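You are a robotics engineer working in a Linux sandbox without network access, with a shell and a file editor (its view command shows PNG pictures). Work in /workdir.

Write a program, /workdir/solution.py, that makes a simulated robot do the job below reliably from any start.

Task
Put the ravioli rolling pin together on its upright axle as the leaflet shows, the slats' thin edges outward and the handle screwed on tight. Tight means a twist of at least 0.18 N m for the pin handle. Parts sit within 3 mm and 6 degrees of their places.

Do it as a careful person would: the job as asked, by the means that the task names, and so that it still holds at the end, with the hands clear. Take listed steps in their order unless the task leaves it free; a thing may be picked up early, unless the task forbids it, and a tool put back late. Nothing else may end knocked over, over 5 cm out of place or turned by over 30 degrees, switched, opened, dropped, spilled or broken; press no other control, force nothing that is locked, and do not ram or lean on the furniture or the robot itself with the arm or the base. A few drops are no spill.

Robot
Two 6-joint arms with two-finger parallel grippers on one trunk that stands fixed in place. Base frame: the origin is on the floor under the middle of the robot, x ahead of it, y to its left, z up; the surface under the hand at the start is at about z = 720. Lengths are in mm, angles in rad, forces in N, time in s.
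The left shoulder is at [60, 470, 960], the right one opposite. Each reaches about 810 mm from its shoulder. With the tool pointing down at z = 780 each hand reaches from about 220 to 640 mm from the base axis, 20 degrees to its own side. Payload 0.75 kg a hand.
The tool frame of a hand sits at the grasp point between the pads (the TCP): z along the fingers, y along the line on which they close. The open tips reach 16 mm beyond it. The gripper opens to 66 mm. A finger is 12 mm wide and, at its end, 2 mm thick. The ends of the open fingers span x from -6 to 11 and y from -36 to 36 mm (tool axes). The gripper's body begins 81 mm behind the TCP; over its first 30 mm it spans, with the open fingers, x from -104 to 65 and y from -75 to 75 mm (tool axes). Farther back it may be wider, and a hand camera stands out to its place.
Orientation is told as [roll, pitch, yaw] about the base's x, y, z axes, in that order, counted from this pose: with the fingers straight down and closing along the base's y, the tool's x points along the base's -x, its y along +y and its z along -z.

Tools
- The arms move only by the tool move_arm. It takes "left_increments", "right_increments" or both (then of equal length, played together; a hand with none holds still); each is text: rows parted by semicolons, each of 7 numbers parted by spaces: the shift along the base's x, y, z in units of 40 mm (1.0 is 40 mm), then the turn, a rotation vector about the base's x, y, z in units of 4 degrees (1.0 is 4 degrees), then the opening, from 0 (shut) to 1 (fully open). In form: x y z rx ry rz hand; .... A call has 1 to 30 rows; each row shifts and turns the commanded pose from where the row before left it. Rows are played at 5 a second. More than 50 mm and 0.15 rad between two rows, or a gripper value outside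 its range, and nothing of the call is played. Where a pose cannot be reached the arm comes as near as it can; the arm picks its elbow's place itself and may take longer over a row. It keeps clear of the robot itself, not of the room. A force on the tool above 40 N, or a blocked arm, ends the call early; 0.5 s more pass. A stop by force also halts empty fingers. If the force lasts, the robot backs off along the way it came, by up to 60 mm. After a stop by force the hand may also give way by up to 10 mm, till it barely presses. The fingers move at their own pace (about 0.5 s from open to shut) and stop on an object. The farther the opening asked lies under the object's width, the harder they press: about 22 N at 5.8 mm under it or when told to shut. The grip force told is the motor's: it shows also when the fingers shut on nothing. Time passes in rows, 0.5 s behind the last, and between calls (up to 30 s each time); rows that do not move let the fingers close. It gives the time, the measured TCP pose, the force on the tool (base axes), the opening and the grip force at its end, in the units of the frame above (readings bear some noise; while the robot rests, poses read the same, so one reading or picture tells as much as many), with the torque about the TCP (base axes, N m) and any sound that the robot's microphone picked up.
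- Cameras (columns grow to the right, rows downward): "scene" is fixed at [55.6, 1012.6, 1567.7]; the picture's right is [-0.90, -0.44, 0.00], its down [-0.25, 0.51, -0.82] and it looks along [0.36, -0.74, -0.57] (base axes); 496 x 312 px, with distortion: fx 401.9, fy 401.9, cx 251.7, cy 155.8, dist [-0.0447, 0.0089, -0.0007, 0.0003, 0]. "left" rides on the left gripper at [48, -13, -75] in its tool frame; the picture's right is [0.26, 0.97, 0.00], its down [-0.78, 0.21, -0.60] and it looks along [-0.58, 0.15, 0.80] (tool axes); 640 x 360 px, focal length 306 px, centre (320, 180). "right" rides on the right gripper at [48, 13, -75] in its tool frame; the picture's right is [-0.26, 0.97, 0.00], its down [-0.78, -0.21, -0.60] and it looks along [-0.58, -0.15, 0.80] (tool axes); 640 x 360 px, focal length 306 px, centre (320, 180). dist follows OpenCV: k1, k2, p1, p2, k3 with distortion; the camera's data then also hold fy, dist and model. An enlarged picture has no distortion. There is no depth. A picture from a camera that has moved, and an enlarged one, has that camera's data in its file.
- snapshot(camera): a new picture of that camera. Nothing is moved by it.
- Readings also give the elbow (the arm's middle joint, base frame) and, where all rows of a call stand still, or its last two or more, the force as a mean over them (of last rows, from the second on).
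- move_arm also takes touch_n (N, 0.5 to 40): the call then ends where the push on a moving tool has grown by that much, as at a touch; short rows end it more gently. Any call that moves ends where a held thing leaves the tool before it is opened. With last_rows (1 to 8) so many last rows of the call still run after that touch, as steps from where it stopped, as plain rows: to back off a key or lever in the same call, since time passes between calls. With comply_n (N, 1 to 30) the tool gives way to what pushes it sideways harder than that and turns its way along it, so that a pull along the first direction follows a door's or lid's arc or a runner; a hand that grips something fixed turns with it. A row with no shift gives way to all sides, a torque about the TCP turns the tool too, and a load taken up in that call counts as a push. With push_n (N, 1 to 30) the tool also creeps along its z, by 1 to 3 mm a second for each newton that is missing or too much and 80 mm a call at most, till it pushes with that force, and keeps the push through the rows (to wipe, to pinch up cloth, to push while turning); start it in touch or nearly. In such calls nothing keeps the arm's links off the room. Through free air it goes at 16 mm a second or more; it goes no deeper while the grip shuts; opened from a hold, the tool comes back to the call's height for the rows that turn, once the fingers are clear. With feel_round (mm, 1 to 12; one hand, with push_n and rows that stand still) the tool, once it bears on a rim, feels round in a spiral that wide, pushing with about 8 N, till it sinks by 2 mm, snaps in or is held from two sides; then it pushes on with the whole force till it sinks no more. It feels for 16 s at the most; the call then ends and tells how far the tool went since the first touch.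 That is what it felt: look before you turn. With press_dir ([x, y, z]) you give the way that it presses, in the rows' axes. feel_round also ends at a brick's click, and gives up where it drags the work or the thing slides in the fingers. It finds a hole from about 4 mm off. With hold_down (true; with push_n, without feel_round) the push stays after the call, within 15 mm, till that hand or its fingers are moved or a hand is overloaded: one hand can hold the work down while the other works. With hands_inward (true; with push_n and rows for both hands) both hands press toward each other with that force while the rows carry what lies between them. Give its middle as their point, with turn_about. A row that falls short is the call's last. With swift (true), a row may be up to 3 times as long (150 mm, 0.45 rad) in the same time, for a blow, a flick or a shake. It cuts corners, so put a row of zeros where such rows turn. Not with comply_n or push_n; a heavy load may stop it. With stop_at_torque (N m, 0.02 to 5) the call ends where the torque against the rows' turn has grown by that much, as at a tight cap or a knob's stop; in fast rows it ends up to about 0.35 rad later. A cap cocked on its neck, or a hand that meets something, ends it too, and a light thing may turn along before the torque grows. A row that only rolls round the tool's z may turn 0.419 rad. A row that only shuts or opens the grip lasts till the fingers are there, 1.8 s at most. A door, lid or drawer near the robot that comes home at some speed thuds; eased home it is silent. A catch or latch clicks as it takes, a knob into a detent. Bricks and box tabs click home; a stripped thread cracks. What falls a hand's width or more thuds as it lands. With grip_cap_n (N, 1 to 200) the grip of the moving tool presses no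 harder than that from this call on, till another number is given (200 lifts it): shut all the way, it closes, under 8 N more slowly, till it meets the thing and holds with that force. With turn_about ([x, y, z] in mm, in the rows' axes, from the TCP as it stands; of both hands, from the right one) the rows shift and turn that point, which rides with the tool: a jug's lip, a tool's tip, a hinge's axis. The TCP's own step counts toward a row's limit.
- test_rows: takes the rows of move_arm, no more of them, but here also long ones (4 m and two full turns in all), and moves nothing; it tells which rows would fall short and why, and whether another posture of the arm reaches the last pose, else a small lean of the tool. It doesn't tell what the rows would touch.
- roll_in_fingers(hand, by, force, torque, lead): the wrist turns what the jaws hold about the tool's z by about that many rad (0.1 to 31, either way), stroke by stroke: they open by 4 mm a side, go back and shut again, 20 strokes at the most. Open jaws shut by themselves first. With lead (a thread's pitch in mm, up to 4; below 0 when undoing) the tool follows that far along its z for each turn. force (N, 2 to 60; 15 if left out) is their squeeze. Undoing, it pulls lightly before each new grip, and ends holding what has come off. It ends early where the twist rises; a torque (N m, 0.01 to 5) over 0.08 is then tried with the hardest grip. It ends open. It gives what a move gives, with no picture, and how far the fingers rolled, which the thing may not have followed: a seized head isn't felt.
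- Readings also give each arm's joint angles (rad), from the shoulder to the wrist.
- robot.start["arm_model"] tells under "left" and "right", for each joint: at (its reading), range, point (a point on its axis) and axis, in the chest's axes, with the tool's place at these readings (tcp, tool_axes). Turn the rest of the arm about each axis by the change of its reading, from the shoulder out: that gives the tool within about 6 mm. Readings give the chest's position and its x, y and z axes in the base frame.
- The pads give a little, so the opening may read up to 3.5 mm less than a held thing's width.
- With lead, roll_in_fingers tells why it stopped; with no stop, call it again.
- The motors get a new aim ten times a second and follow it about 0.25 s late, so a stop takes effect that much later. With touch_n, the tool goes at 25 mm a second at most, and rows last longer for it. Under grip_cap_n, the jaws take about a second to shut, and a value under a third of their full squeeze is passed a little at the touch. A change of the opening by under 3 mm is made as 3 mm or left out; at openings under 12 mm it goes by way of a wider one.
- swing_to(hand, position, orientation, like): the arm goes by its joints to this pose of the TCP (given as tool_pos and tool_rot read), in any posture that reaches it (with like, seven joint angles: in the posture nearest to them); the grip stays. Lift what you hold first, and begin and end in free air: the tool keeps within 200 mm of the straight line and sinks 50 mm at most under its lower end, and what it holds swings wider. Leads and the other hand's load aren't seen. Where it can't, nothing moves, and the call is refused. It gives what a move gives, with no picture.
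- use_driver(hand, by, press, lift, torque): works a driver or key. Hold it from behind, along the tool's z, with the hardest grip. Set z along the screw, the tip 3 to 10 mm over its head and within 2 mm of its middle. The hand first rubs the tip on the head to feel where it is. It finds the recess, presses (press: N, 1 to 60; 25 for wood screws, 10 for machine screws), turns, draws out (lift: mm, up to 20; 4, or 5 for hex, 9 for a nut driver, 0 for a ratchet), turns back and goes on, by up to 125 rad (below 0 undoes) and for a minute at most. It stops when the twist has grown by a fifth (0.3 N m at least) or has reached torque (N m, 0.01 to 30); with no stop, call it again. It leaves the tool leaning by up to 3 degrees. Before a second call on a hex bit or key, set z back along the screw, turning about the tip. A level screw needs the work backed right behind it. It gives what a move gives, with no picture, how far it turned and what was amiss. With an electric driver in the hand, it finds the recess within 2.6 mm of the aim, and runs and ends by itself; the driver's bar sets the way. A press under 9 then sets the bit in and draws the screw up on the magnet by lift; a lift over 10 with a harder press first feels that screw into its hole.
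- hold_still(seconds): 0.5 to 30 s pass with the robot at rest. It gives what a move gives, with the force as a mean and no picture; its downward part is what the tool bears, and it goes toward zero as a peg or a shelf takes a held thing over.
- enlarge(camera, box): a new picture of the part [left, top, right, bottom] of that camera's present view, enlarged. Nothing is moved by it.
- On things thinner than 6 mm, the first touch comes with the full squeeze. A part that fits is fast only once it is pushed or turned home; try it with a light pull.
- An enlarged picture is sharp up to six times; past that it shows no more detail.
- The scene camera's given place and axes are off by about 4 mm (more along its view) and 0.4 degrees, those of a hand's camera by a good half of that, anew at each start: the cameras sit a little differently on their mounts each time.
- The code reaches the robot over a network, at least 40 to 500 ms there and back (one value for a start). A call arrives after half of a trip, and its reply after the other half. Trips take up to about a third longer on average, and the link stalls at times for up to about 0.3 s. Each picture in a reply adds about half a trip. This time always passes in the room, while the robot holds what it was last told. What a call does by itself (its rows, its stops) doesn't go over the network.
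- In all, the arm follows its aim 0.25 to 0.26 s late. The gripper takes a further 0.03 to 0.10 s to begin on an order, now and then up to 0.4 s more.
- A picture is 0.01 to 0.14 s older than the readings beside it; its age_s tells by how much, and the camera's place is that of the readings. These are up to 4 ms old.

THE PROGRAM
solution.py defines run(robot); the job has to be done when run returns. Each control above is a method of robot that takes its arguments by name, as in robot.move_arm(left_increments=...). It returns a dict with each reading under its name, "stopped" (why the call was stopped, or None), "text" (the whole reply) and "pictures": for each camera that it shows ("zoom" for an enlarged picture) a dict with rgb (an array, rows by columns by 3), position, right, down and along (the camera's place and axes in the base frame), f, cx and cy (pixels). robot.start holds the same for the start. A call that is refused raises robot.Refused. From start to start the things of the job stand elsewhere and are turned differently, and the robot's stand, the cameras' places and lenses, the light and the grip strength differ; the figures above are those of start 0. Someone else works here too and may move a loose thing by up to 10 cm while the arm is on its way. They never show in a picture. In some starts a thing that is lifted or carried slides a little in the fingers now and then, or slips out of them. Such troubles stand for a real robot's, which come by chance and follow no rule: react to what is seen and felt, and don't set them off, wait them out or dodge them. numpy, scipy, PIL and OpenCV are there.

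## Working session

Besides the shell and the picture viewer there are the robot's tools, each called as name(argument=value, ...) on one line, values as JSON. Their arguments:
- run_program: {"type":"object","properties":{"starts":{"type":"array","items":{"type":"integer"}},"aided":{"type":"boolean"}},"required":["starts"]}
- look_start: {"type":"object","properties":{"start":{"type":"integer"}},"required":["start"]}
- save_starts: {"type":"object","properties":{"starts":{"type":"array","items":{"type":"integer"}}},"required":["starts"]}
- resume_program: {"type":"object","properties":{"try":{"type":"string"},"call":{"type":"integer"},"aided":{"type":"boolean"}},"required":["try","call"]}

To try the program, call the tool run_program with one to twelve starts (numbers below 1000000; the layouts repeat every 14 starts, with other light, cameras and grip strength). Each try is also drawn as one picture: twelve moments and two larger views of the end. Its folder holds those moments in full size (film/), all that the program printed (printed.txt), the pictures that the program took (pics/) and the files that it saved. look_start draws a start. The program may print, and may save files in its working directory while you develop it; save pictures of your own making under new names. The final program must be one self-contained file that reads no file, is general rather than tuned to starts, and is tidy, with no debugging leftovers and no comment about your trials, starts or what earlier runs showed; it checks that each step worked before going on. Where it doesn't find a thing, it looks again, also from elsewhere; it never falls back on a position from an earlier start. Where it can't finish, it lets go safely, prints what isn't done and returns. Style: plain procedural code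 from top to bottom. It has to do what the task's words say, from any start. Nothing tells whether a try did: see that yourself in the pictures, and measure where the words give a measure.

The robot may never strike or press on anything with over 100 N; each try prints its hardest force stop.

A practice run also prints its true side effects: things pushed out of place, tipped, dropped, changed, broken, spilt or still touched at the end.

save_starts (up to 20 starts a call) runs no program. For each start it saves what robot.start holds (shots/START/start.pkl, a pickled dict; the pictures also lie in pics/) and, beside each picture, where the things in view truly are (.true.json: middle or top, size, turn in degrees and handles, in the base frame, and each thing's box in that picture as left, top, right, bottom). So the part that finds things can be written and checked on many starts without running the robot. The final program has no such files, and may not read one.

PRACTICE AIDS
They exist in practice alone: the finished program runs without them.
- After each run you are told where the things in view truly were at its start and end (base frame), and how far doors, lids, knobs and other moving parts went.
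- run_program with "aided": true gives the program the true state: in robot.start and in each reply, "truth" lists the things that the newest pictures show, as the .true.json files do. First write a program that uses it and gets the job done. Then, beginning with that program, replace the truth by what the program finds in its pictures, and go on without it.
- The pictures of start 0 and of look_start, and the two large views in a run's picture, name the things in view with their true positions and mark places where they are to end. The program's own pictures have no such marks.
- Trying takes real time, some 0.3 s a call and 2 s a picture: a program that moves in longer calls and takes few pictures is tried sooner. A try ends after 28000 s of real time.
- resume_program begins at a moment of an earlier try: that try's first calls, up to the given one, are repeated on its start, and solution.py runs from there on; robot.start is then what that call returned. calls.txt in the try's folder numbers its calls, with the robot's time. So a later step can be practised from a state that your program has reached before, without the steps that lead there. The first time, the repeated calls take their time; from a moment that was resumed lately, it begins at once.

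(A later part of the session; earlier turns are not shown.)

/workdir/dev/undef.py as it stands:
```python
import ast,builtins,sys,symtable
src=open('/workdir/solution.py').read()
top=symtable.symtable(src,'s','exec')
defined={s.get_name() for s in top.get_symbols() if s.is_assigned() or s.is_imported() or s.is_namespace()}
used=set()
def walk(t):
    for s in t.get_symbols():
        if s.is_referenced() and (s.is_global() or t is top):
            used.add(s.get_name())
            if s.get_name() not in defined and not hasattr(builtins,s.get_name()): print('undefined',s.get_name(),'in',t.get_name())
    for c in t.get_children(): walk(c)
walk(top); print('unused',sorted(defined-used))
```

```bash
cd /workdir; wc -l dev/p[0-9]_*.py; cat build.sh
```

```text
   62 dev/p1_geom.py
  102 dev/p2_shapes.py
  164 dev/p3_edges.py
  108 dev/p4_arm.py
  404 dev/p5_map.py
  269 dev/p6_move.py
  113 dev/p7_look.py
  731 dev/p8_work.py
  107 dev/p9_run.py
 2060 total
#!/bin/bash
# build.sh            -> final program;  build.sh dev [x.py] -> with logging harness (and an experiment)
cd /workdir
cat dev/p[0-9]_*.py > /tmp/all.py
if [ "$1" = dev ]; then cat /tmp/all.py dev/wrap.py $2 > solution.py; else grep -v '^ *\(say\|mark\)(' /tmp/all.py > solution.py; fi
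python3 -m py_compile solution.py && python3 dev/undef.py; wc -l solution.py
```

```bash
cd /workdir; cat dev/p1_geom.py dev/p2_shapes.py
```

```text
import itertools

import cv2
import numpy as np
from numpy.linalg import inv as inverse
from scipy.spatial.transform import Rotation

# ---------------------------------------------------------------- poses (4 x 4, mm and rad)

UP = np.array([0.0, 0.0, 1.0])
TOOL_DOWN = np.diag([-1.0, 1.0, -1.0])


def pose(position=(0, 0, 0), axes=np.eye(3)):
    result = np.eye(4)
    result[:3, :3], result[:3, 3] = axes, position
    return result


def turn(axis, angle):
    """Rotation matrices about axis 0, 1 or 2; angle may be an array."""
    result = np.zeros(np.shape(angle) + (3, 3))
    a, b = (axis + 1) % 3, (axis + 2) % 3
    result[..., axis, axis] = 1
    result[..., a, a] = result[..., b, b] = np.cos(angle)
    result[..., b, a] = np.sin(angle)
    result[..., a, b] = -np.sin(angle)
    return result


def carry(frame, points):
    return np.asarray(points, float) @ frame[:3, :3].T + frame[:3, 3]


def nudge(frame, step):
    """The frame shifted by step[:3] and turned by step[3:], in its own axes."""
    return frame @ pose(step[:3], cv2.Rodrigues(np.array(step[3:], float))[0])


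def offset(frame, other):
    """The step that nudges frame onto other."""
    between = inverse(frame) @ other
    return np.r_[between[:3, 3], Rotation.from_matrix(between[:3, :3]).as_rotvec()]


def shifted(frame, shift):
    return pose(frame[:3, 3] + shift, frame[:3, :3])


def yaw_of(frame):
    """How far a nearly upright frame is turned about the vertical."""
    return np.arctan2(frame[1, 0] - frame[0, 1], frame[0, 0] + frame[1, 1])


def unit(vectors):
    return vectors / (np.linalg.norm(vectors, axis=-1, keepdims=True) + 1e-12)


def tool_axes(azimuth, lean, camera_above):
    """Tool axes that lean from straight down toward an azimuth, the jaws closing level."""
    return turn(2, azimuth) @ turn(1, np.pi - lean) @ turn(2, np.pi * camera_above)

# ---------------------------------------------------------------- shapes of the parts

AXLE_TOP, SHAFT_TOP, STACK_TOP, NOTCH_RADIUS, THREAD = 270, 253.7, 248, 22.3, 7.3


def loft(rings):
    """A surface through rings of points: up the outside, then down the inside.

    It holds each edge with the normals of its two faces, and triangles to test what it hides.
    A flat band may be any polygon with holes: its triangles carry signs that cancel outside it.
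    """
    rings = np.array(rings, float)
    ahead = np.roll(rings, -1, axis=1)
    a, b, c, d = rings[:-1], ahead[:-1], ahead[1:], rings[1:]
    normals = np.cross(c - a, d - b)
    flat = np.ptp(np.concatenate([a, d], axis=1)[..., 2], axis=1) < 1e-9
    normals[flat] = normals[flat].sum(axis=1, keepdims=True) * UP
    normals = unit(normals)
    count = len(normals) - (not np.allclose(rings[0], rings[-1]))
    edges = np.concatenate([
        np.stack([a, d, normals, np.roll(normals, 1, axis=1)], axis=2),
        np.stack([d, c, normals, np.roll(normals, -1, axis=0)], axis=2)[:count]]).reshape(-1, 4, 3)
    faces = np.concatenate([np.stack([a, b, c, normals], axis=2), np.stack([a, c, d, normals], axis=2)]).reshape(-1, 4, 3)
    area = np.einsum("ij,ij->i", np.cross(faces[:, 1] - faces[:, 0], faces[:, 2] - faces[:, 0]), faces[:, 3])
    real = (np.linalg.norm(edges[:, 1] - edges[:, 0], axis=1) > 1e-6) & (np.einsum("ij,ij->i", edges[:, 2], edges[:, 3]) < 0.99999)
    return {"edges": edges[real], "faces": faces[abs(area) > 1e-6], "signs": np.sign(area[abs(area) > 1e-6])}


def joined(*shapes):
    return {key: np.concatenate([shape[key] for shape in shapes]) for key in shapes[0]}


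def moved(shape, frame):
    edges, faces = shape["edges"] @ frame[:3, :3].T, shape["faces"] @ frame[:3, :3].T
    edges[:, :2] += frame[:3, 3]
    faces[:, :3] += frame[:3, 3]
    return {"edges": edges, "faces": faces, "signs": shape["signs"]}


def ring(outline, z):
    return np.c_[np.array(outline, float), np.full(len(outline), z)]


def fourfold(quarter):
    return np.vstack([np.array(quarter, float) @ turn(2, k * np.pi / 2)[:2, :2].T for k in range(4)])


def circle(radius, count=32):
    angles = np.arange(count) * 2 * np.pi / count
    return radius * np.c_[np.cos(angles), np.sin(angles)]


def lathe(profile):
    return loft([ring(circle(radius), z) for radius, z in profile])


def prism(levels):
    """A closed solid through (outline, z) levels."""
    middle = [np.tile(np.mean(levels[i][0], axis=0), (len(levels[i][0]), 1)) for i in (0, -1)]
    return loft([ring(middle[0], levels[0][1])] + [ring(*level) for level in levels] + [ring(middle[1], levels[-1][1])])


def disc_shape():
    arc = np.linspace(0.092, np.pi / 2 - 0.092, 8)
    rim = fourfold(np.vstack([[(15.2, -5.8), (15.2, 5.8)], 29 * np.c_[np.cos(arc), np.sin(arc)]]))
    hole = fourfold(np.c_[np.full(10, 7.15), np.linspace(-7.15, 7.15, 11)[:-1]])
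    return loft([ring(rim, -4), ring(rim, 4), ring(hole, 4), ring(hole, -4), ring(rim, -4)])


def slat_shape():
    body = [(-7, -5.5), (7, -2), (7, 2), (-7, 5.5)]
    end = [(-5.3, -4), (5.3, -1.1), (5.3, 1.1), (-5.3, 4)]
    return prism([(end, -75.8), (body, -70.3), (body, 70.3), (end, 75.8)])


def axle_shape():
    stand = [(0, 0), (50, 0), (50, 7.6), (27, 7.6), (27, 57.3), (13, 57.3), (13, 64), (10.5, 76), (15, 88)]
    shaft, top = fourfold([(6.95, -6), (6.95, 6)]), fourfold([(5, -4.1), (5, 4.1)])
    return joined(lathe(stand + [(29, 88), (29, 96), (0, 96)]), prism([(shaft, 96), (shaft, 250.6), (top, 253.7)]),
                  lathe([(0, 253.7), (3.75, 253.7), (3.75, 268), (3, 270), (0, 270)]))


def finger_shape(side, whole):
    """A finger in the tool's axes, from its pad: all of it, or only the straight end."""
    levels = [(-66, -25, 29, 7, 33), (-57, -25, 33, 7, 33), (-47, -25, 29, 6, 30)][:3 * whole]
    levels += [(-36, -20.3, 17.8, 5.2, 24.7), (16, -1.8, 9, 0, 0.05)]
    return prism([(np.array([(x0, y0 * side), (x1, y0 * side), (x1, y1 * side), (x0, y1 * side)])[::side], z)
                  for z, x0, x1, y0, y1 in levels])


FINGERS = {side: finger_shape(side, True) for side in (1, -1)}
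FINGER_ENDS = {side: finger_shape(side, False) for side in (1, -1)}
SHAPES = {
    "disc": disc_shape(),
    "slat": slat_shape(),
    "axle": axle_shape(),
    "sleeve": lathe([(14, -20), (14, 20), (9.5, 20), (9.5, -20), (14, -20)]),
    "collar": lathe([(29, -4), (29, 4), (9.5, 4), (9.5, -4), (29, -4)]),
    "handle": lathe([(0, -40), (15, -40), (10.5, -28), (13, -16), (13, 34), (9.5, 40), (0, 40)]),
    "holder": prism([(fourfold([(50, 50)]), 0), (fourfold([(50, 50)]), 55)]),
}
```

```bash
cd /workdir; cat dev/p3_edges.py dev/p4_arm.py
```

```text
# ---------------------------------------------------------------- fitting shapes to pictures

DICE = np.random.default_rng(0)


def prepare(picture):
    """A picture with what the fits need: its colours, and how much warmer than grey they are."""
    rgb = cv2.GaussianBlur(picture["rgb"].astype(np.float32) / 255, (0, 0), 0.8)
    level = rgb.mean(axis=2)
    warmth = (rgb[..., 0] - rgb[..., 2]) / (3 * level + 0.12)
    return {"rgb": rgb, "level": level, "warmth": warmth, "f": picture["f"],
            "centre": np.array([picture["cx"], picture["cy"]]) - 0.5, "size": np.array(level.shape[::-1]),
            "read": pose(picture["position"], Rotation.from_matrix(
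                np.array([picture["right"], picture["down"], picture["along"]]).T).as_matrix())}


def project(view, points):
    return points[..., :2] / np.maximum(points[..., 2:], 1.0) * view["f"] + view["centre"]


def sample(image, pixels):
    flat = pixels.reshape(len(pixels), -1, 2).astype(np.float32)
    values = cv2.remap(image, flat, None, cv2.INTER_LINEAR, borderMode=cv2.BORDER_REPLICATE)
    return values.reshape(pixels.shape[:-1] + image.shape[2:])


def hidden(points, shape, frame):
    """Which points (camera axes) lie behind a shape that stands at frame."""
    eye = inverse(frame)[:3, 3]
    facing = np.einsum("ij,ij->i", eye - shape["faces"][:, 0], shape["faces"][:, 3]) > 1e-6
    corners = carry(frame, shape["faces"][facing, :3])
    if len(corners) == 0:
        return np.zeros(len(points), bool)
    nearer = points - 0.3 * unit(points)
    shares = (np.linalg.inv(corners.transpose(0, 2, 1)).reshape(-1, 3) @ nearer.T).reshape(len(corners), 3, -1)
    behind = (shares.min(axis=1) > 0) & (shares.sum(axis=1) > 1)
    return shape["signs"][facing] @ behind > 0.5


def outline(view, shape, frame, blockers=(), count=260):
    """Points on the visible edges of a shape, their directions, and which are on its silhouette.

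    On the silhouette the direction is such that edge_normals points away from the shape.
    """
    start, end, first, second = shape["edges"].transpose(1, 0, 2)
    sight = inverse(frame)[:3, 3] - start
    front = np.c_[np.einsum("ij,ij->i", sight, first), np.einsum("ij,ij->i", sight, second)] > 0
    rim = front[:, 0] != front[:, 1]
    used = rim | (front[:, 0] & (np.einsum("ij,ij->i", first, second) < 0.83))
    start, end, rim, outward = start[used], end[used], rim[used], (first + second)[used]
    lengths = np.r_[0, np.cumsum(np.linalg.norm(np.cross(end - start, unit(sight[used])), axis=1) + 1e-9)]
    places = np.interp((np.arange(6 * count) + 0.5) * lengths[-1] / (6 * count), lengths, np.arange(len(lengths)))
    index = places.astype(int)
    points = start[index] + (places - index)[:, None] * (end - start)[index]
    pixels = project(view, carry(frame, points))
    keep = np.flatnonzero(((pixels > 3) & (pixels < view["size"] - 4)).all(axis=1) & (carry(frame, points)[:, 2] > 15))
    keep = keep[::max(1, len(keep) // count)]
    for other, where in [(shape, frame), *blockers]:
        keep = keep[~hidden(carry(frame, points[keep]), other, where)]
    index = index[keep]
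    along = unit(end - start)[index]
    along *= np.sign(np.einsum("ij,ij->i", np.cross(along, sight[used][index]), outward[index]) + 1e-12)[:, None]
    return points[keep], along, rim[index]


def edge_normals(view, frame, points, along):
    pixels = project(view, carry(frame, points))
    tangent = unit(project(view, carry(frame, points + 0.1 * along)) - pixels)
    return pixels, np.c_[-tangent[:, 1], tangent[:, 0]]


def edge_strength(view, pixels, normals, rim, span):
    """How much the picture looks like a part's edge across these pixels (0 to 1).

    pixels is edges x trials x 2. A silhouette counts more where the inside is the warmer side.
    """
    inner, outer = pixels - span * normals[:, None], pixels + span * normals[:, None]
    levels = sample(view["level"], inner), sample(view["level"], outer)
    contrast = abs(levels[0] - levels[1]) / (levels[0] + levels[1] + 0.1)
    warmer = sample(view["warmth"], inner) - sample(view["warmth"], outer)
    wooden = np.clip((sample(view["warmth"], inner) - view.get("grey", 0)) / 0.06, 0.25, 1)
    return wooden * np.tanh(4 * contrast + np.where(rim[:, None], 8 * np.maximum(warmer, 0), 0))


def search_pose(view, frame, spread, points, along, rim):
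    """The nudge within a covariance that lays the edges best on the picture, from coarse to fine."""
    few = slice(None, None, max(1, len(points) // 70))
    pixels, normals = edge_normals(view, frame, points[few], along[few])
    root = np.linalg.cholesky(spread)
    slopes = pixel_slopes(view, frame, points[few]) @ root
    _, sizes, axes = np.linalg.svd(np.einsum("ni,nij->nj", normals, slopes), full_matrices=False)
    sizes, slopes = sizes / np.sqrt(len(pixels)) + 1e-9, slopes @ axes.T
    span = max(1.5, 0.45 * sizes[:2].mean())
    trials = np.vstack([np.zeros(6), 1.3 * DICE.normal(size=(int(np.clip(150 * np.prod(1 + sizes / span), 200, 5000)), 6))])
    trials *= sizes > 0.3 * span
    while True:
        scores = edge_strength(view, pixels[:, None] + (slopes @ trials.T).transpose(0, 2, 1), normals, rim[few], span)
        order = np.argsort(0.003 * (trials ** 2).sum(axis=1) - scores.mean(axis=0))
        if span <= 1.5:
            return root @ axes.T @ trials[order[0]]
        span = max(1.5, 0.7 * span)
        trials = np.repeat(trials[order[:40]], 25, axis=0)
        trials[np.arange(1000) % 25 > 0] += DICE.normal(size=(960, 6)) * np.minimum(0.5, 0.6 * span / sizes)


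def edge_candidates(view, pixels, normals, rim, reach):
    """The four strongest edges across each pixel: their distances along the normal, and strengths."""
    steps = np.arange(-reach - 2, reach + 3)
    line = pixels[:, None] + steps[:, None] * normals[:, None]
    aside = 1.3 * normals[:, None, ::-1] * [1, -1]
    colours = sum(sample(view["rgb"], line + k * aside) for k in (-1, 0, 1))
    slope = np.linalg.norm(colours[:, 2:] - colours[:, :-2], axis=2)
    left, middle, right = slope[:, :-2], slope[:, 1:-1], slope[:, 2:]
    peak = (middle > left) & (middle >= right)
    strength = peak * edge_strength(view, line[:, 2:-2], normals, rim, 2.0)
    places = steps[2:-2] + peak * 0.5 * (left - right) / np.minimum(left - 2 * middle + right, -1e-9)
    order = np.argsort(-strength, axis=1)[:, :4]
    return np.take_along_axis(places, order, 1), np.take_along_axis(strength, order, 1)


def pixel_slopes(view, frame, points):
    """How the pixels of points move with a nudge of their frame: points x 2 x 6."""
    seen = carry(frame, points)
    lens = np.zeros((len(points), 2, 3))
    lens[:, 0, 0] = lens[:, 1, 1] = 1
    lens[:, :, 2] = -seen[:, :2] / seen[:, 2:]
    lens = (lens * view["f"] / seen[:, 2, None, None]) @ frame[:3, :3]
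    return np.concatenate([lens, np.cross(points[:, None], lens)], axis=2)


def fit_shape(view, shape, guess, spread, blockers=()):
    """Fit a shape (at guess in camera axes, with that covariance) to the edges in a picture.

    Gives its pose, what the edges alone tell (information and pull about that pose) and the
    share of its visible edges that were found; None where too little of it is in view.
    """
    points, along, rim = outline(view, shape, guess, blockers)
    if len(points) < 25:
        return None
    prior = np.linalg.inv(spread)
    frame = nudge(guess, search_pose(view, guess, spread, points, along, rim))
    scale = view["f"] / np.median(carry(guess, points)[:, 2])
    grain = 0.45 + 0.035 * scale
    for width in np.geomspace(2 + 0.3 * scale, 1.6 * grain, 4):
        points, along, rim = outline(view, shape, frame, blockers)
        if len(points) < 25:
            return None
        origin, normals = edge_normals(view, frame, points, along)
        places, strength = edge_candidates(view, origin, normals, rim, int(2.5 * width) + 2)
        for _ in range(4):
            moved = np.einsum("ij,ij->i", project(view, carry(frame, points)) - origin, normals)
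            misses = places - moved[:, None]
            support = strength / (1 + (misses / width) ** 2) ** 2
            miss = np.take_along_axis(misses, support.argmax(axis=1)[:, None], 1)[:, 0]
            support = support.max(axis=1)
            rows = np.einsum("ni,nij->nj", normals, pixel_slopes(view, frame, points))
            weights = support / grain ** 2 * min(1, 30 / len(points))
            information, pull = rows.T @ (weights[:, None] * rows), rows.T @ (weights * miss)
            step = np.linalg.solve(information + prior, pull + prior @ offset(frame, guess))
            frame = nudge(frame, step)
    found = (support > 0.12) & (abs(miss) < 1.5 * width)
    return {"frame": frame, "information": information, "pull": pull - information @ step,
            "share": found.mean(), "count": len(points)}

# ---------------------------------------------------------------- the arms' geometry

HANDS = ("left", "right")
UPPER_ARM, FOREARM, WRIST = np.array([60.0, 0.0, 300.0]), 300.0, 199.6
TABLE = 720.0
OPEN = 66.0
ARMS = {}


def forward(hand, joints):
    """Tool poses, and elbows, for joint angles (... x 6)."""
    q, mirror = np.moveaxis(np.asarray(joints, float), -1, 0), ARMS[hand]["mirror"]
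    axes = turn(2, mirror * q[0]) @ turn(1, q[1])
    elbow = ARMS[hand]["shoulder"] + axes @ UPPER_ARM
    axes = axes @ turn(1, q[2])
    wrist = elbow + FOREARM * axes[..., 2]
    axes = axes @ turn(2, mirror * q[3]) @ turn(1, q[4]) @ turn(2, mirror * q[5])
    tools = np.zeros(axes.shape[:-2] + (4, 4))
    tools[..., :3, :3], tools[..., :3, 3], tools[..., 3, 3] = axes, wrist + WRIST * axes[..., 2], 1
    return tools, elbow


def postures(hand, tool):
    """Both sets of joint angles that give a tool pose, whatever the joints' limits; none out of reach."""
    mirror, upper = ARMS[hand]["mirror"], np.linalg.norm(UPPER_ARM)
    wrist = tool[:3, 3] - WRIST * tool[:3, 2] - ARMS[hand]["shoulder"]
    cosine = (wrist @ wrist - upper ** 2 - FOREARM ** 2) / (2 * upper * FOREARM)
    if abs(cosine) >= 1:
        return []
    bend, crank, waist = np.arccos(cosine), np.arctan2(UPPER_ARM[0], UPPER_ARM[2]), np.arctan2(wrist[1], wrist[0])
    raised = np.arctan2(np.hypot(*wrist[:2]), wrist[2]) - np.arctan2(FOREARM * np.sin(bend), upper + FOREARM * cosine)
    rest = (turn(2, waist) @ turn(1, raised + bend)).T @ tool[:3, :3]
    return [np.array([mirror * waist, raised - crank, bend + crank,
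                      mirror * np.arctan2(side * rest[1, 2], side * rest[0, 2]),
                      side * np.arccos(np.clip(rest[2, 2], -1, 1)),
                      mirror * np.arctan2(side * rest[2, 1], -side * rest[2, 0])]) for side in (1, -1)]


def nearest_posture(hand, tool, like):
    """The joint angles for a tool pose that follow on from like; None out of reach."""
    options = [like + (q - like + np.pi) % (2 * np.pi) - np.pi for q in postures(hand, tool)]
    return min(options, key=lambda q: abs(q - like).sum(), default=None)


def joint_room(hand, joints):
    """How far the joints are from their limits and from a stretched elbow."""
    limits = ARMS[hand]["limits"]
    return np.minimum(np.minimum(joints - limits[:, 0], limits[:, 1] - joints).min(axis=-1), joints[..., 2] - 0.35)


def joint_slopes(hand, joints):
    """The nudge of the tool for each joint's turn: 6 x 6."""
    tool = forward(hand, joints)[0]
    return np.array([offset(tool, other) for other in forward(hand, joints + 1e-5 * np.eye(6))[0]]).T / 1e-5


# ---------------------------------------------------------------- keeping clear of things

# Balls (x, y, z, radius) in the tool's axes; a finger's y counts from its pad.
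FINGER_BALLS = np.array([(-1, 1, 15, 1), (3.5, 1, 15, 1), (8, 1, 15, 1), (-2, 2, 10.5, 1.7), (8, 2, 10.5, 1.7),
                         (-3.3, 3.5, 4, 2.6), (8.4, 3.5, 4, 2.6), (-5, 5.8, -4, 4), (8, 5.8, -4, 4), (-7, 8.6, -14, 5.7),
                         (8.5, 8.6, -14, 5.7), (-9, 12, -26, 8), (8, 12, -26, 8), (-12, 16, -40, 11), (9, 16, -40, 11),
                         (-13, 20, -58, 13), (20, 20, -56, 13), (0, 20, -72, 14)])
BODY_BALLS = np.array([(x, y, -96, 17) for x in (-12, 12) for y in (-60, -36, -12, 12, 36, 60)]
                      + [(-83, y, -108, 26) for y in (-10, 10)] + [(-45, 0, -125, 18), (35, 0, -100, 14)]
                      + [(53, y, -82, 12) for y in (-14, 14)] + [(0, 0, z, 36) for z in (-130, -165, -200)], float)

# Upright rounded blocks (half x, half y, rounding, bottom, top) in a thing's own axes.
BLOCKS = {
    "disc": [(0, 0, 29, -4, 4)],
    "collar": [(0, 0, 29, -4, 4)],
    "sleeve": [(0, 0, 14, -20, 20)],
    "handle": [(0, 0, 15, -40, 40)],
    "slat": [(7, 5.5, 0, -76, 76)],
    "holder": [(50, 50, 0, 0, 55)],
    "axle": [(0, 0, 50, 0, 8), (0, 0, 29, 0, 96), (7, 7, 0, 0, 254), (0, 0, 4, 0, 270)],
}


def block_distance(points, block):
    half_x, half_y, rounding, bottom, top = block
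    aside = np.hypot(np.maximum(abs(points[..., 0]) - half_x, 0), np.maximum(abs(points[..., 1]) - half_y, 0)) - rounding
    beyond = np.maximum(bottom - points[..., 2], points[..., 2] - top)
    return np.where((aside > 0) & (beyond > 0), np.hypot(aside, beyond), np.maximum(aside, beyond))


def hand_balls(gap):
    fingers = FINGER_BALLS + [0, gap / 2, 0, 0]
    return np.vstack([fingers, fingers * [1, -1, 1, 1], BODY_BALLS])


def arm_balls(hand, joints, balls):
    """Centres (... x n x 3) and radii of the balls that ride on the tool and of the arm's links."""
    tools, elbow = forward(hand, joints)
    riding = balls[:, :3] @ np.swapaxes(tools[..., :3, :3], -1, -2) + tools[..., None, :3, 3]
    wrist = tools[..., :3, 3] - WRIST * tools[..., :3, 2]
    links = [wrist + share * (elbow - wrist) for share in np.linspace(0.12, 1, 7)]
    return np.concatenate([riding, np.stack(links, axis=-2)], axis=-2), np.r_[balls[:, 3], np.full(7, 38.0)]


def room_distance(points):
    """Distance to the table, the robot's platform and bases, and the leaning leaflet and wall."""
    x, y, z = np.moveaxis(points, -1, 0)
    platform = np.hypot(np.maximum(x - 185, 0), np.maximum(z - 838, 0))
    bases = [block_distance(points - arm["shoulder"], (0, 0, 75, -130, 40)) for arm in ARMS.values()]
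    leaflet = np.minimum(np.maximum(0.8 * (715 - x) + 0.6 * (z - TABLE), z - 1000), 900 - x)
    return np.minimum.reduce([z - TABLE, platform, leaflet, *bases])
```

```bash
cd /workdir; cat dev/p5_map.py
```

```text
# ---------------------------------------------------------------- where everything truly is
#
# One Kalman filter holds each arm's errors (joint offsets, a part of them that changes with the
# posture, and the camera's mount) and the pose of each thing. A thing's frame is in the base's
# axes, or in the tool's while a hand holds it.

THINGS = []
LOST = []
FILTER = {}
OFFSET_DOUBT = np.array([15, 18, 18, 35, 25, 50]) * 1e-3
POSTURE_DOUBT = np.array([5, 5, 5, 5, 5, 7]) * 1e-3
HOLDER_SOCKETS = fourfold([(28, 28)])


def doubts(shift, angle):
    return np.diag(np.r_[np.broadcast_to(shift, 3), np.broadcast_to(angle, 3)] ** 2)


def adjoint(frame):
    """Turns a nudge of a frame into the same motion in the axes that the frame stands in."""
    result = np.kron(np.eye(2), frame[:3, :3])
    result[:3, 3:] = np.cross(frame[:3, 3], frame[:3, :3].T).T
    return result


def read_tool(reply, hand):
    return pose(reply[hand + "_tool_pos"], Rotation.from_euler("xyz", reply[hand + "_tool_rot"]).as_matrix() @ TOOL_DOWN)


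def set_up_arms(start):
    for number, hand in enumerate(HANDS):
        model = start["arm_model"][hand]
        ARMS[hand] = {
            "shoulder": np.add(model["point"][1], start["chest position"]), "mirror": np.sign(model["axis"][0][2]),
            "limits": np.delete(model["range"], 2, axis=0), "joints": np.delete(model["at"], 2), "command": None,
            "learnt": np.zeros((2, 6)), "read": read_tool(start, hand), "gap": start[hand + "_finger_gap"], "opening": OPEN,
            "mount": inverse(read_tool(start, hand)) @ prepare(start["pictures"][hand])["read"],
            "at": 18 * number, "grey": 0.0, "table": np.ones(3)}


def clear_map():
    THINGS.clear()
    FILTER["cov"] = np.diag(np.tile(np.r_[OFFSET_DOUBT, POSTURE_DOUBT, [2.5] * 3, [0.004] * 3], 2) ** 2)
    for arm in ARMS.values():
        arm["errors"] = np.zeros(18)


def doubt_arms():
    """After a trouble, trust the arms' errors less."""
    for arm in ARMS.values():
        span = np.arange(6, 12) + arm["at"]
        FILTER["cov"][span, span] += np.maximum(POSTURE_DOUBT ** 2 - FILTER["cov"][span, span], 0)


def note_joints(hand, joints):
    """Take in new joint readings: the farther a joint went, the less its error is known."""
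    arm, cov = ARMS[hand], FILTER["cov"]
    travel = abs(joints - arm["joints"])
    kept, span = np.exp(-travel / 2), np.arange(6, 12) + arm["at"]
    cov[span] *= kept[:, None]
    cov[:, span] *= kept
    cov[span, span] += (1 - kept ** 2) * POSTURE_DOUBT ** 2 + np.minimum(travel, 5e-4) ** 2
    arm["errors"][6:12] *= kept
    arm["joints"] = joints


def take_in(reply):
    """Note a reply's finger gaps, forces and joint angles; the tool's pose sharpens the coarse angles."""
    weights = 1 / np.repeat([0.3, 0.001], 3)
    for hand, arm in ARMS.items():
        tool = read_tool(reply, hand)
        arm.update(gap=reply[hand + "_finger_gap"], force=reply[hand + "_force"], torque=reply[hand + "_ft_torque"])
        if np.linalg.norm(offset(arm["read"], tool) * weights) > 0.7:
            joints = np.delete(reply[hand + "_joint angles"], 2)
            slopes = joint_slopes(hand, joints) * weights[:, None]
            miss = offset(forward(hand, joints)[0], tool) * weights
            note_joints(hand, joints + np.linalg.solve(slopes.T @ slopes + np.eye(6) / 6e-4 ** 2, slopes.T @ miss))
            arm["read"] = tool


def joint_errors(hand):
    return ARMS[hand]["errors"][:6] + ARMS[hand]["errors"][6:12]


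def true_joints(hand):
    return ARMS[hand]["joints"] + joint_errors(hand)


def tool_pose(hand):
    return forward(hand, true_joints(hand))[0]


def camera_in_tool(hand):
    return nudge(ARMS[hand]["mount"], ARMS[hand]["errors"][12:])


def camera_pose(hand):
    return tool_pose(hand) @ camera_in_tool(hand)


def thing_pose(thing):
    return tool_pose(thing["hand"]) @ thing["frame"] if thing["hand"] else thing["frame"]


def tool_motion(hand):
    """How the tool moves (base axes) with each entry of the filter; nothing for no hand."""
    motion = np.zeros((6, len(FILTER["cov"])))
    if hand:
        at = ARMS[hand]["at"]
        motion[:, at:at + 12] = np.tile(adjoint(tool_pose(hand)) @ joint_slopes(hand, true_joints(hand)), 2)
    return motion


def camera_motion(hand):
    motion = tool_motion(hand)
    motion[:, ARMS[hand]["at"] + 12:ARMS[hand]["at"] + 18] = adjoint(camera_pose(hand))
    return motion


def thing_motion(thing):
    motion = tool_motion(thing["hand"])
    if "at" in thing:
        motion[:, thing["at"]:thing["at"] + 6] = adjoint(thing_pose(thing))
    return motion


def seen_from(hand, thing):
    """A thing's pose in a hand camera's axes, and how it is nudged by the filter's entries."""
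    frame = thing_pose(thing)
    return inverse(camera_pose(hand)) @ frame, adjoint(inverse(frame)) @ (thing_motion(thing) - camera_motion(hand))


def fuse(hand, thing, fit):
    """Correct the filter by a shape that was fitted to a picture of this hand's camera."""
    sight = inverse(fit["frame"])[:3, 3]
    floor = doubts(0.03 + 3e-4 * np.linalg.norm(sight), 0.004)
    floor[:3, :3] += np.outer(sight, sight) * 0.004 ** 2
    soften = np.linalg.inv(np.eye(6) + fit["information"] @ floor)
    information, pull, cov = soften @ fit["information"], soften @ fit["pull"], FILTER["cov"]
    done = np.zeros(len(cov))
    for _ in range(3):
        frame, slopes = seen_from(hand, thing)
        gain = cov @ slopes.T @ np.linalg.inv(np.eye(6) + information @ slopes @ cov @ slopes.T)
        step = gain @ (information @ (offset(frame, fit["frame"]) + slopes @ done) + pull) - done
        for arm in ARMS.values():
            arm["errors"] += step[arm["at"]:arm["at"] + 18]
        for other in THINGS:
            other["frame"] = nudge(other["frame"], step[other["at"]:other["at"] + 6])
        done += step
    cov = cov - gain @ information @ slopes @ cov
    FILTER["cov"] = (cov + cov.T) / 2


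def put(thing, frame, doubt, hand=None, follows=None):
    """Set a thing's pose (base axes) and its holder; follows is the motion that it shares."""
    if "at" not in thing:
        thing["at"] = len(FILTER["cov"])
        FILTER["cov"] = np.pad(FILTER["cov"], (0, 6))
    THINGS[:] = [other for other in THINGS if other is not thing] + [thing]
    cov, span = FILTER["cov"], slice(thing["at"], thing["at"] + 6)
    slopes = np.zeros((6, len(cov)))
    if follows is not None:
        slopes[:, :follows.shape[1]] = adjoint(inverse(frame)) @ (follows - tool_motion(hand)[:, :follows.shape[1]])
    shared, own = slopes @ cov, slopes @ cov @ slopes.T + doubt
    cov[span], cov[:, span] = shared, shared.T
    cov[span, span] = own
    thing.update(hand=hand, frame=inverse(tool_pose(hand)) @ frame if hand else frame, missed=0)


def loosen(thing, doubt):
    FILTER["cov"][thing["at"]:thing["at"] + 6, thing["at"]:thing["at"] + 6] += doubt


def jostle(things, frame, doubt, angle=0.0):
    """Things have moved as one: turned about a frame's z by an angle, and by a nudge of it with that covariance."""
    motion, cov = frame @ pose(axes=turn(2, angle)) @ inverse(frame), FILTER["cov"]
    slopes = np.zeros((len(cov), 6))
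    for thing in things:
        span, after = slice(thing["at"], thing["at"] + 6), motion @ thing["frame"]
        change = adjoint(inverse(after) @ thing["frame"])
        cov[span] = change @ cov[span]
        cov[:, span] = cov[:, span] @ change.T
        thing["frame"], slopes[span] = after, adjoint(inverse(after) @ frame)
    cov += slopes @ doubt @ slopes.T


def forget(thing):
    """Give a thing up, and note where the search for it should begin."""
    LOST.append(np.clip(thing_pose(thing)[:2, 3], [260, -550], [640, 550]))
    THINGS[:] = [other for other in THINGS if other is not thing]
    thing["state"] = "lost"


def things_of(kind, *states):
    return [thing for thing in THINGS if kind in (None, thing["kind"]) and (not states or thing["state"] in states)]


def holder_and_slats():
    return things_of("holder") + things_of("slat", "stored")


def axle_pose():
    return things_of("axle")[0]["frame"]


def pin_moved(doubt, angle=0.0):
    """The pin spins freely in its stand and its parts have some play: note a turn, known to within doubt."""
    jostle(things_of("axle") + things_of(None, "placed"), axle_pose(), doubts(0.15, [0.0015, 0.0015, doubt]), angle)
    for thing in things_of(None, "placed"):
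        loosen(thing, doubts([0.1, 0.1, 0.03], [0.002, 0.002, 0.01]))


def table_doubt(frame, shift, angle):
    """The covariance of a thing that rests on the table: it may slide and turn about the vertical."""
    back = np.kron(np.eye(2), frame[:3, :3].T)
    return back @ doubts([shift, shift, 0.3], [0.004, 0.004, angle]) @ back.T


# ---------------------------------------------------------------- looking

WANTED = {"axle": 1, "holder": 1, "disc": 4, "collar": 1, "sleeve": 3, "handle": 1, "slat": 4}
DARK, FURNITURE = ("collar", "handle"), ("axle", "holder")
LYING = turn(1, np.pi / 2)
# Ways to rest on the table: kind, height, axes, and the turn after which it looks the same.
RESTS = [("axle", 0, np.eye(3), np.pi / 2), ("holder", 0, np.eye(3), np.pi / 2), ("disc", 4, np.eye(3), np.pi / 2),
         ("collar", 4, np.eye(3), 0), ("handle", 13.9, turn(1, np.radians(91.5)), 2 * np.pi), ("sleeve", 20, np.eye(3), 0),
         ("sleeve", 14, LYING, np.pi), ("handle", 40, np.eye(3), 0), ("slat", 3.6, LYING @ turn(2, np.radians(76)), 2 * np.pi)]


def blockers_for(hand, thing=None):
    """The shapes that may hide a thing from a hand's camera, with their poses in its axes."""
    camera = inverse(camera_pose(hand))
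    result = [(FINGERS[side], camera @ nudge(tool_pose(other), [0, side * ARMS[other]["gap"] / 2, 0, 0, 0, 0]))
              for other in HANDS for side in (1, -1)]
    return result + [(SHAPES[other["kind"]], camera @ thing_pose(other)) for other in THINGS if other is not thing]


def silhouette(view, shape, frame, grow=0):
    mask = np.zeros(view["level"].shape, np.uint8)
    corners = carry(frame, shape["faces"][:, :3])
    for triangle in np.round(project(view, corners[corners[..., 2].min(axis=1) > 3]).clip(-2e4, 2e4)).astype(np.int32):
        cv2.fillConvexPoly(mask, triangle, 1)
    return cv2.dilate(mask, np.ones((2 * grow + 1, 2 * grow + 1), np.uint8)) > 0


def table_points(hand, view, pixels, height=0):
    """Where the rays through pixels meet the level that lies so high over the table."""
    camera = camera_pose(hand)
    rays = np.insert((pixels - view["centre"]) / view["f"], 2, 1, axis=-1) @ camera[:3, :3].T
    return camera[:3, 3] + rays * ((TABLE + height - camera[2, 3]) / np.minimum(rays[..., 2:], -1e-3))


def on_table(points):
    return (points[..., 0] > 195) & (points[..., 0] < 730) & (abs(points[..., 1]) < 640)


def all_pixels(view):
    return np.stack(np.meshgrid(np.arange(view["size"][0]), np.arange(view["size"][1])), axis=-1)


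def take_picture(robot, hand, point=None, radius=0):
    """A hand camera's whole view, or enlarged so that a ball round a point fills it."""
    arm = ARMS[hand]
    if point is None:
        view = prepare(robot.snapshot(camera=hand)["pictures"][hand])
        bare = on_table(table_points(hand, view, all_pixels(view))) & (view["level"] > 0.25)
        if bare.mean() > 0.15:
            arm["grey"] = np.percentile(view["warmth"][bare], 40)
            arm["table"] = np.median(view["rgb"][bare & (abs(view["warmth"] - arm["grey"]) < 0.03)], axis=0)
    else:
        lens = prepare(robot.start["pictures"][hand])
        centre = carry(inverse(camera_pose(hand)), point)
        half = np.clip(lens["f"] * radius / max(centre[2], 1) / lens["size"][1], 1 / 12, 1 / 2) * lens["size"]
        middle = np.clip(project(lens, centre), half, lens["size"] - half)
        box = np.round(np.r_[middle - half, middle + half]).astype(int)
        view = prepare(robot.enlarge(camera=hand, box=box.tolist())["pictures"]["zoom"])
    view["grey"] = arm["grey"]
    return view


def expected(hand, thing):
    """A thing's pose in a hand camera's axes, its covariance, and by how many mm its place is in doubt."""
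    guess, slopes = seen_from(hand, thing)
    spread = slopes @ FILTER["cov"] @ slopes.T + doubts(0.15, 0.004)
    return guess, spread, np.sqrt(np.linalg.eigvalsh(spread[:3, :3]).max())


def wood_mask(hand, view, kind):
    """Which pixels have the colour of a kind of thing: light wood, dark red wood or either."""
    red, green, blue = np.moveaxis(view["rgb"] / ARMS[hand]["table"] * ARMS[hand]["table"].mean(), -1, 0)
    wood = ((red - blue) / (red + green + blue + 0.12) > 0.06) & (red > green)
    return wood if kind in FURNITURE else wood & ((green - blue > 0.42 * (red - blue)) != (kind in DARK))


def open_pixels(view, blockers):
    return ~np.any([silhouette(view, *blocker, 2) for blocker in blockers], axis=0)


def beyond_doubt(view, shape, fit, colour, free):
    """Whether a fit shows most of a shape, with nearly all its edges and in its colour."""
    inside = silhouette(view, shape, fit["frame"])
    cut = inside[[0, -1]].sum() + inside[:, [0, -1]].sum() > 0.6 * np.sqrt(inside.sum())
    return (not cut and fit["share"] > 0.68 and fit["count"] > 0.6 * len(outline(view, shape, fit["frame"])[0])
            and colour[inside & free].sum() > 0.6 * (inside & free).sum())


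def observe(hand, view, thing):
    """Fit a thing to a view and take that in. True if found, False if missing, None where the view can't tell."""
    shape, blockers = SHAPES[thing["kind"]], blockers_for(hand, thing)
    guess, spread, doubt = expected(hand, thing)
    vague = doubt > 9 and not thing["hand"]
    for _ in range(2):
        fit = fit_shape(view, shape, guess, spread, blockers)
        if fit is None:
            return None
        miss = offset(guess, fit["frame"])
        if fit["share"] > 0.48 and miss @ np.linalg.solve(spread, miss) < 40:
            if not vague or beyond_doubt(view, shape, fit, wood_mask(hand, view, thing["kind"]), open_pixels(view, blockers[:4])):
                fuse(hand, thing, fit)
                thing["missed"] = 0
                return True
    if vague:
        return None
    thing["missed"] += 2 if fit["share"] < 0.2 and fit["count"] > 120 else 1
    return False


def observe_fingers(hand, view):
    """Find the open fingers' ends, which tells how the camera sits on the gripper."""
    shape = joined(*[moved(FINGER_ENDS[side], pose([0, side * ARMS[hand]["gap"] / 2, 0])) for side in (1, -1)])
    shape["edges"] = shape["edges"][shape["edges"][:, :2, 2].max(axis=1) > 0]
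    fingers = {"hand": hand, "frame": np.eye(4)}
    guess, slopes = seen_from(hand, fingers)
    dark = dict(view, warmth=0.4 * (np.median(view["level"]) * 1.3 - view["level"]), grey=0)
    fit = fit_shape(dark, shape, guess, slopes @ FILTER["cov"] @ slopes.T + doubts(0.1, 0.001))
    if fit and fit["share"] > 0.5:
        fuse(hand, fingers, fit)


def seeds(hand, view, colour, blob, shape, height, axes, period):
    """Poses on the table near a blob at which a shape's silhouette matches a colour mask best."""
    camera, found = inverse(camera_pose(hand)), []
    middle = (shape["edges"][:, 0].min(axis=0) + shape["edges"][:, 0].max(axis=0)) / 2
    place = table_points(hand, view, np.argwhere(blob).mean(axis=0)[::-1], height + 0.5 * middle[2])
    for yaw in np.arange(0, period - 1e-6, np.pi / 8) if period else [0.0]:
        frame = pose([place[0], place[1], TABLE + height], turn(2, yaw) @ axes)
        pixel = project(view, carry(camera, frame[:3, 3]))
        centred = dict(view, centre=view["centre"] + view["size"] // 2 - pixel)
        inside = silhouette(centred, shape, camera @ frame)
        band = silhouette(centred, shape, camera @ frame, 3) & ~inside
        if not 0 < inside.sum() < 3 * blob.sum():
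            continue
        kernel = (inside / inside.sum() - 0.6 * band / max(band.sum(), 1)).astype(np.float32)
        scores = cv2.filter2D(colour.astype(np.float32), -1, kernel, borderType=cv2.BORDER_CONSTANT)
        scores *= cv2.dilate(blob.astype(np.uint8), np.ones((15, 15), np.uint8))
        best = np.array(np.unravel_index(scores.argmax(), scores.shape))[::-1]
        found.append((scores.max(), pose(table_points(hand, view, best, height), frame[:3, :3])))
    found.sort(key=lambda entry: -entry[0])
    return [frame for score, frame in found[:4] if score > 0.35 and on_table(frame[:3, 3])]


def best_newcomer(hand, view, kind, height, axes, period):
    """The best fit of a thing, resting in this way, to what a view shows and the map lacks; None for none."""
    shape, blockers, options = SHAPES[kind], blockers_for(hand), []
    colour, free = wood_mask(hand, view, kind), open_pixels(view, blockers)
    unknown = colour & free & on_table(table_points(hand, view, all_pixels(view)))
    count, labels, stats, _ = cv2.connectedComponentsWithStats(
        cv2.morphologyEx(unknown.astype(np.uint8), cv2.MORPH_CLOSE, np.ones((3, 3), np.uint8)))
    known = [expected(hand, thing) for thing in things_of(kind, "loose")]
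    for label in [label for label in range(1, count) if stats[label, cv2.CC_STAT_AREA] > 60]:
        for frame in seeds(hand, view, colour & free, labels == label, shape, height, axes, period):
            guess, spread, _ = expected(hand, {"hand": None, "frame": frame})
            fit = fit_shape(view, shape, guess, spread + table_doubt(frame, 10 if kind in FURNITURE else 4, 0.2 if period else 0.01), blockers)
            if (fit and beyond_doubt(view, shape, fit, colour, free)
                    and all(np.linalg.norm((fit["frame"] - other)[:3, 3]) > 15 + 3 * doubt for other, _, doubt in known)):
                options.append(fit)
    return max(options, key=lambda fit: fit["share"], default=None)


def discover(hand, view):
    """Add the things that a view shows on the table and that are not known yet. A new holder may have a slat in each socket."""
    for kind, height, axes, period in RESTS:
        while len(things_of(kind)) < WANTED[kind] and (kind != "slat" or things_of("holder")):
            fit = best_newcomer(hand, view, kind, height, axes, period)
            if fit is None:
                break
            seen = camera_pose(hand) @ fit["frame"]
            frame = pose([*seen[:2, 3], TABLE + height], turn(2, yaw_of(seen[:3, :3] @ axes.T)) @ axes)
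            thing = {"kind": kind, "state": "fixed" if kind in FURNITURE else "loose"}
            put(thing, frame, table_doubt(frame, 60, 0.3 if period else 0.01))
            fuse(hand, thing, fit)
            if kind == "holder":
                for x, y in HOLDER_SOCKETS:
                    put({"kind": "slat", "state": "stored", "facing": False}, thing["frame"] @ pose([x, y, 84]),
                        doubts([0.8, 0.8, 0.4], [0.012, 0.012, 0.05]), follows=thing_motion(thing))


def observe_all(hand, view):
    """Check every known thing against a view, the nearest to its middle first."""
    camera = inverse(camera_pose(hand))
    for thing in sorted(THINGS, key=lambda thing: -unit(carry(camera, thing_pose(thing)[:3, 3]))[2]):
        if thing.get("facing", True):
            observe(hand, view, thing)
```

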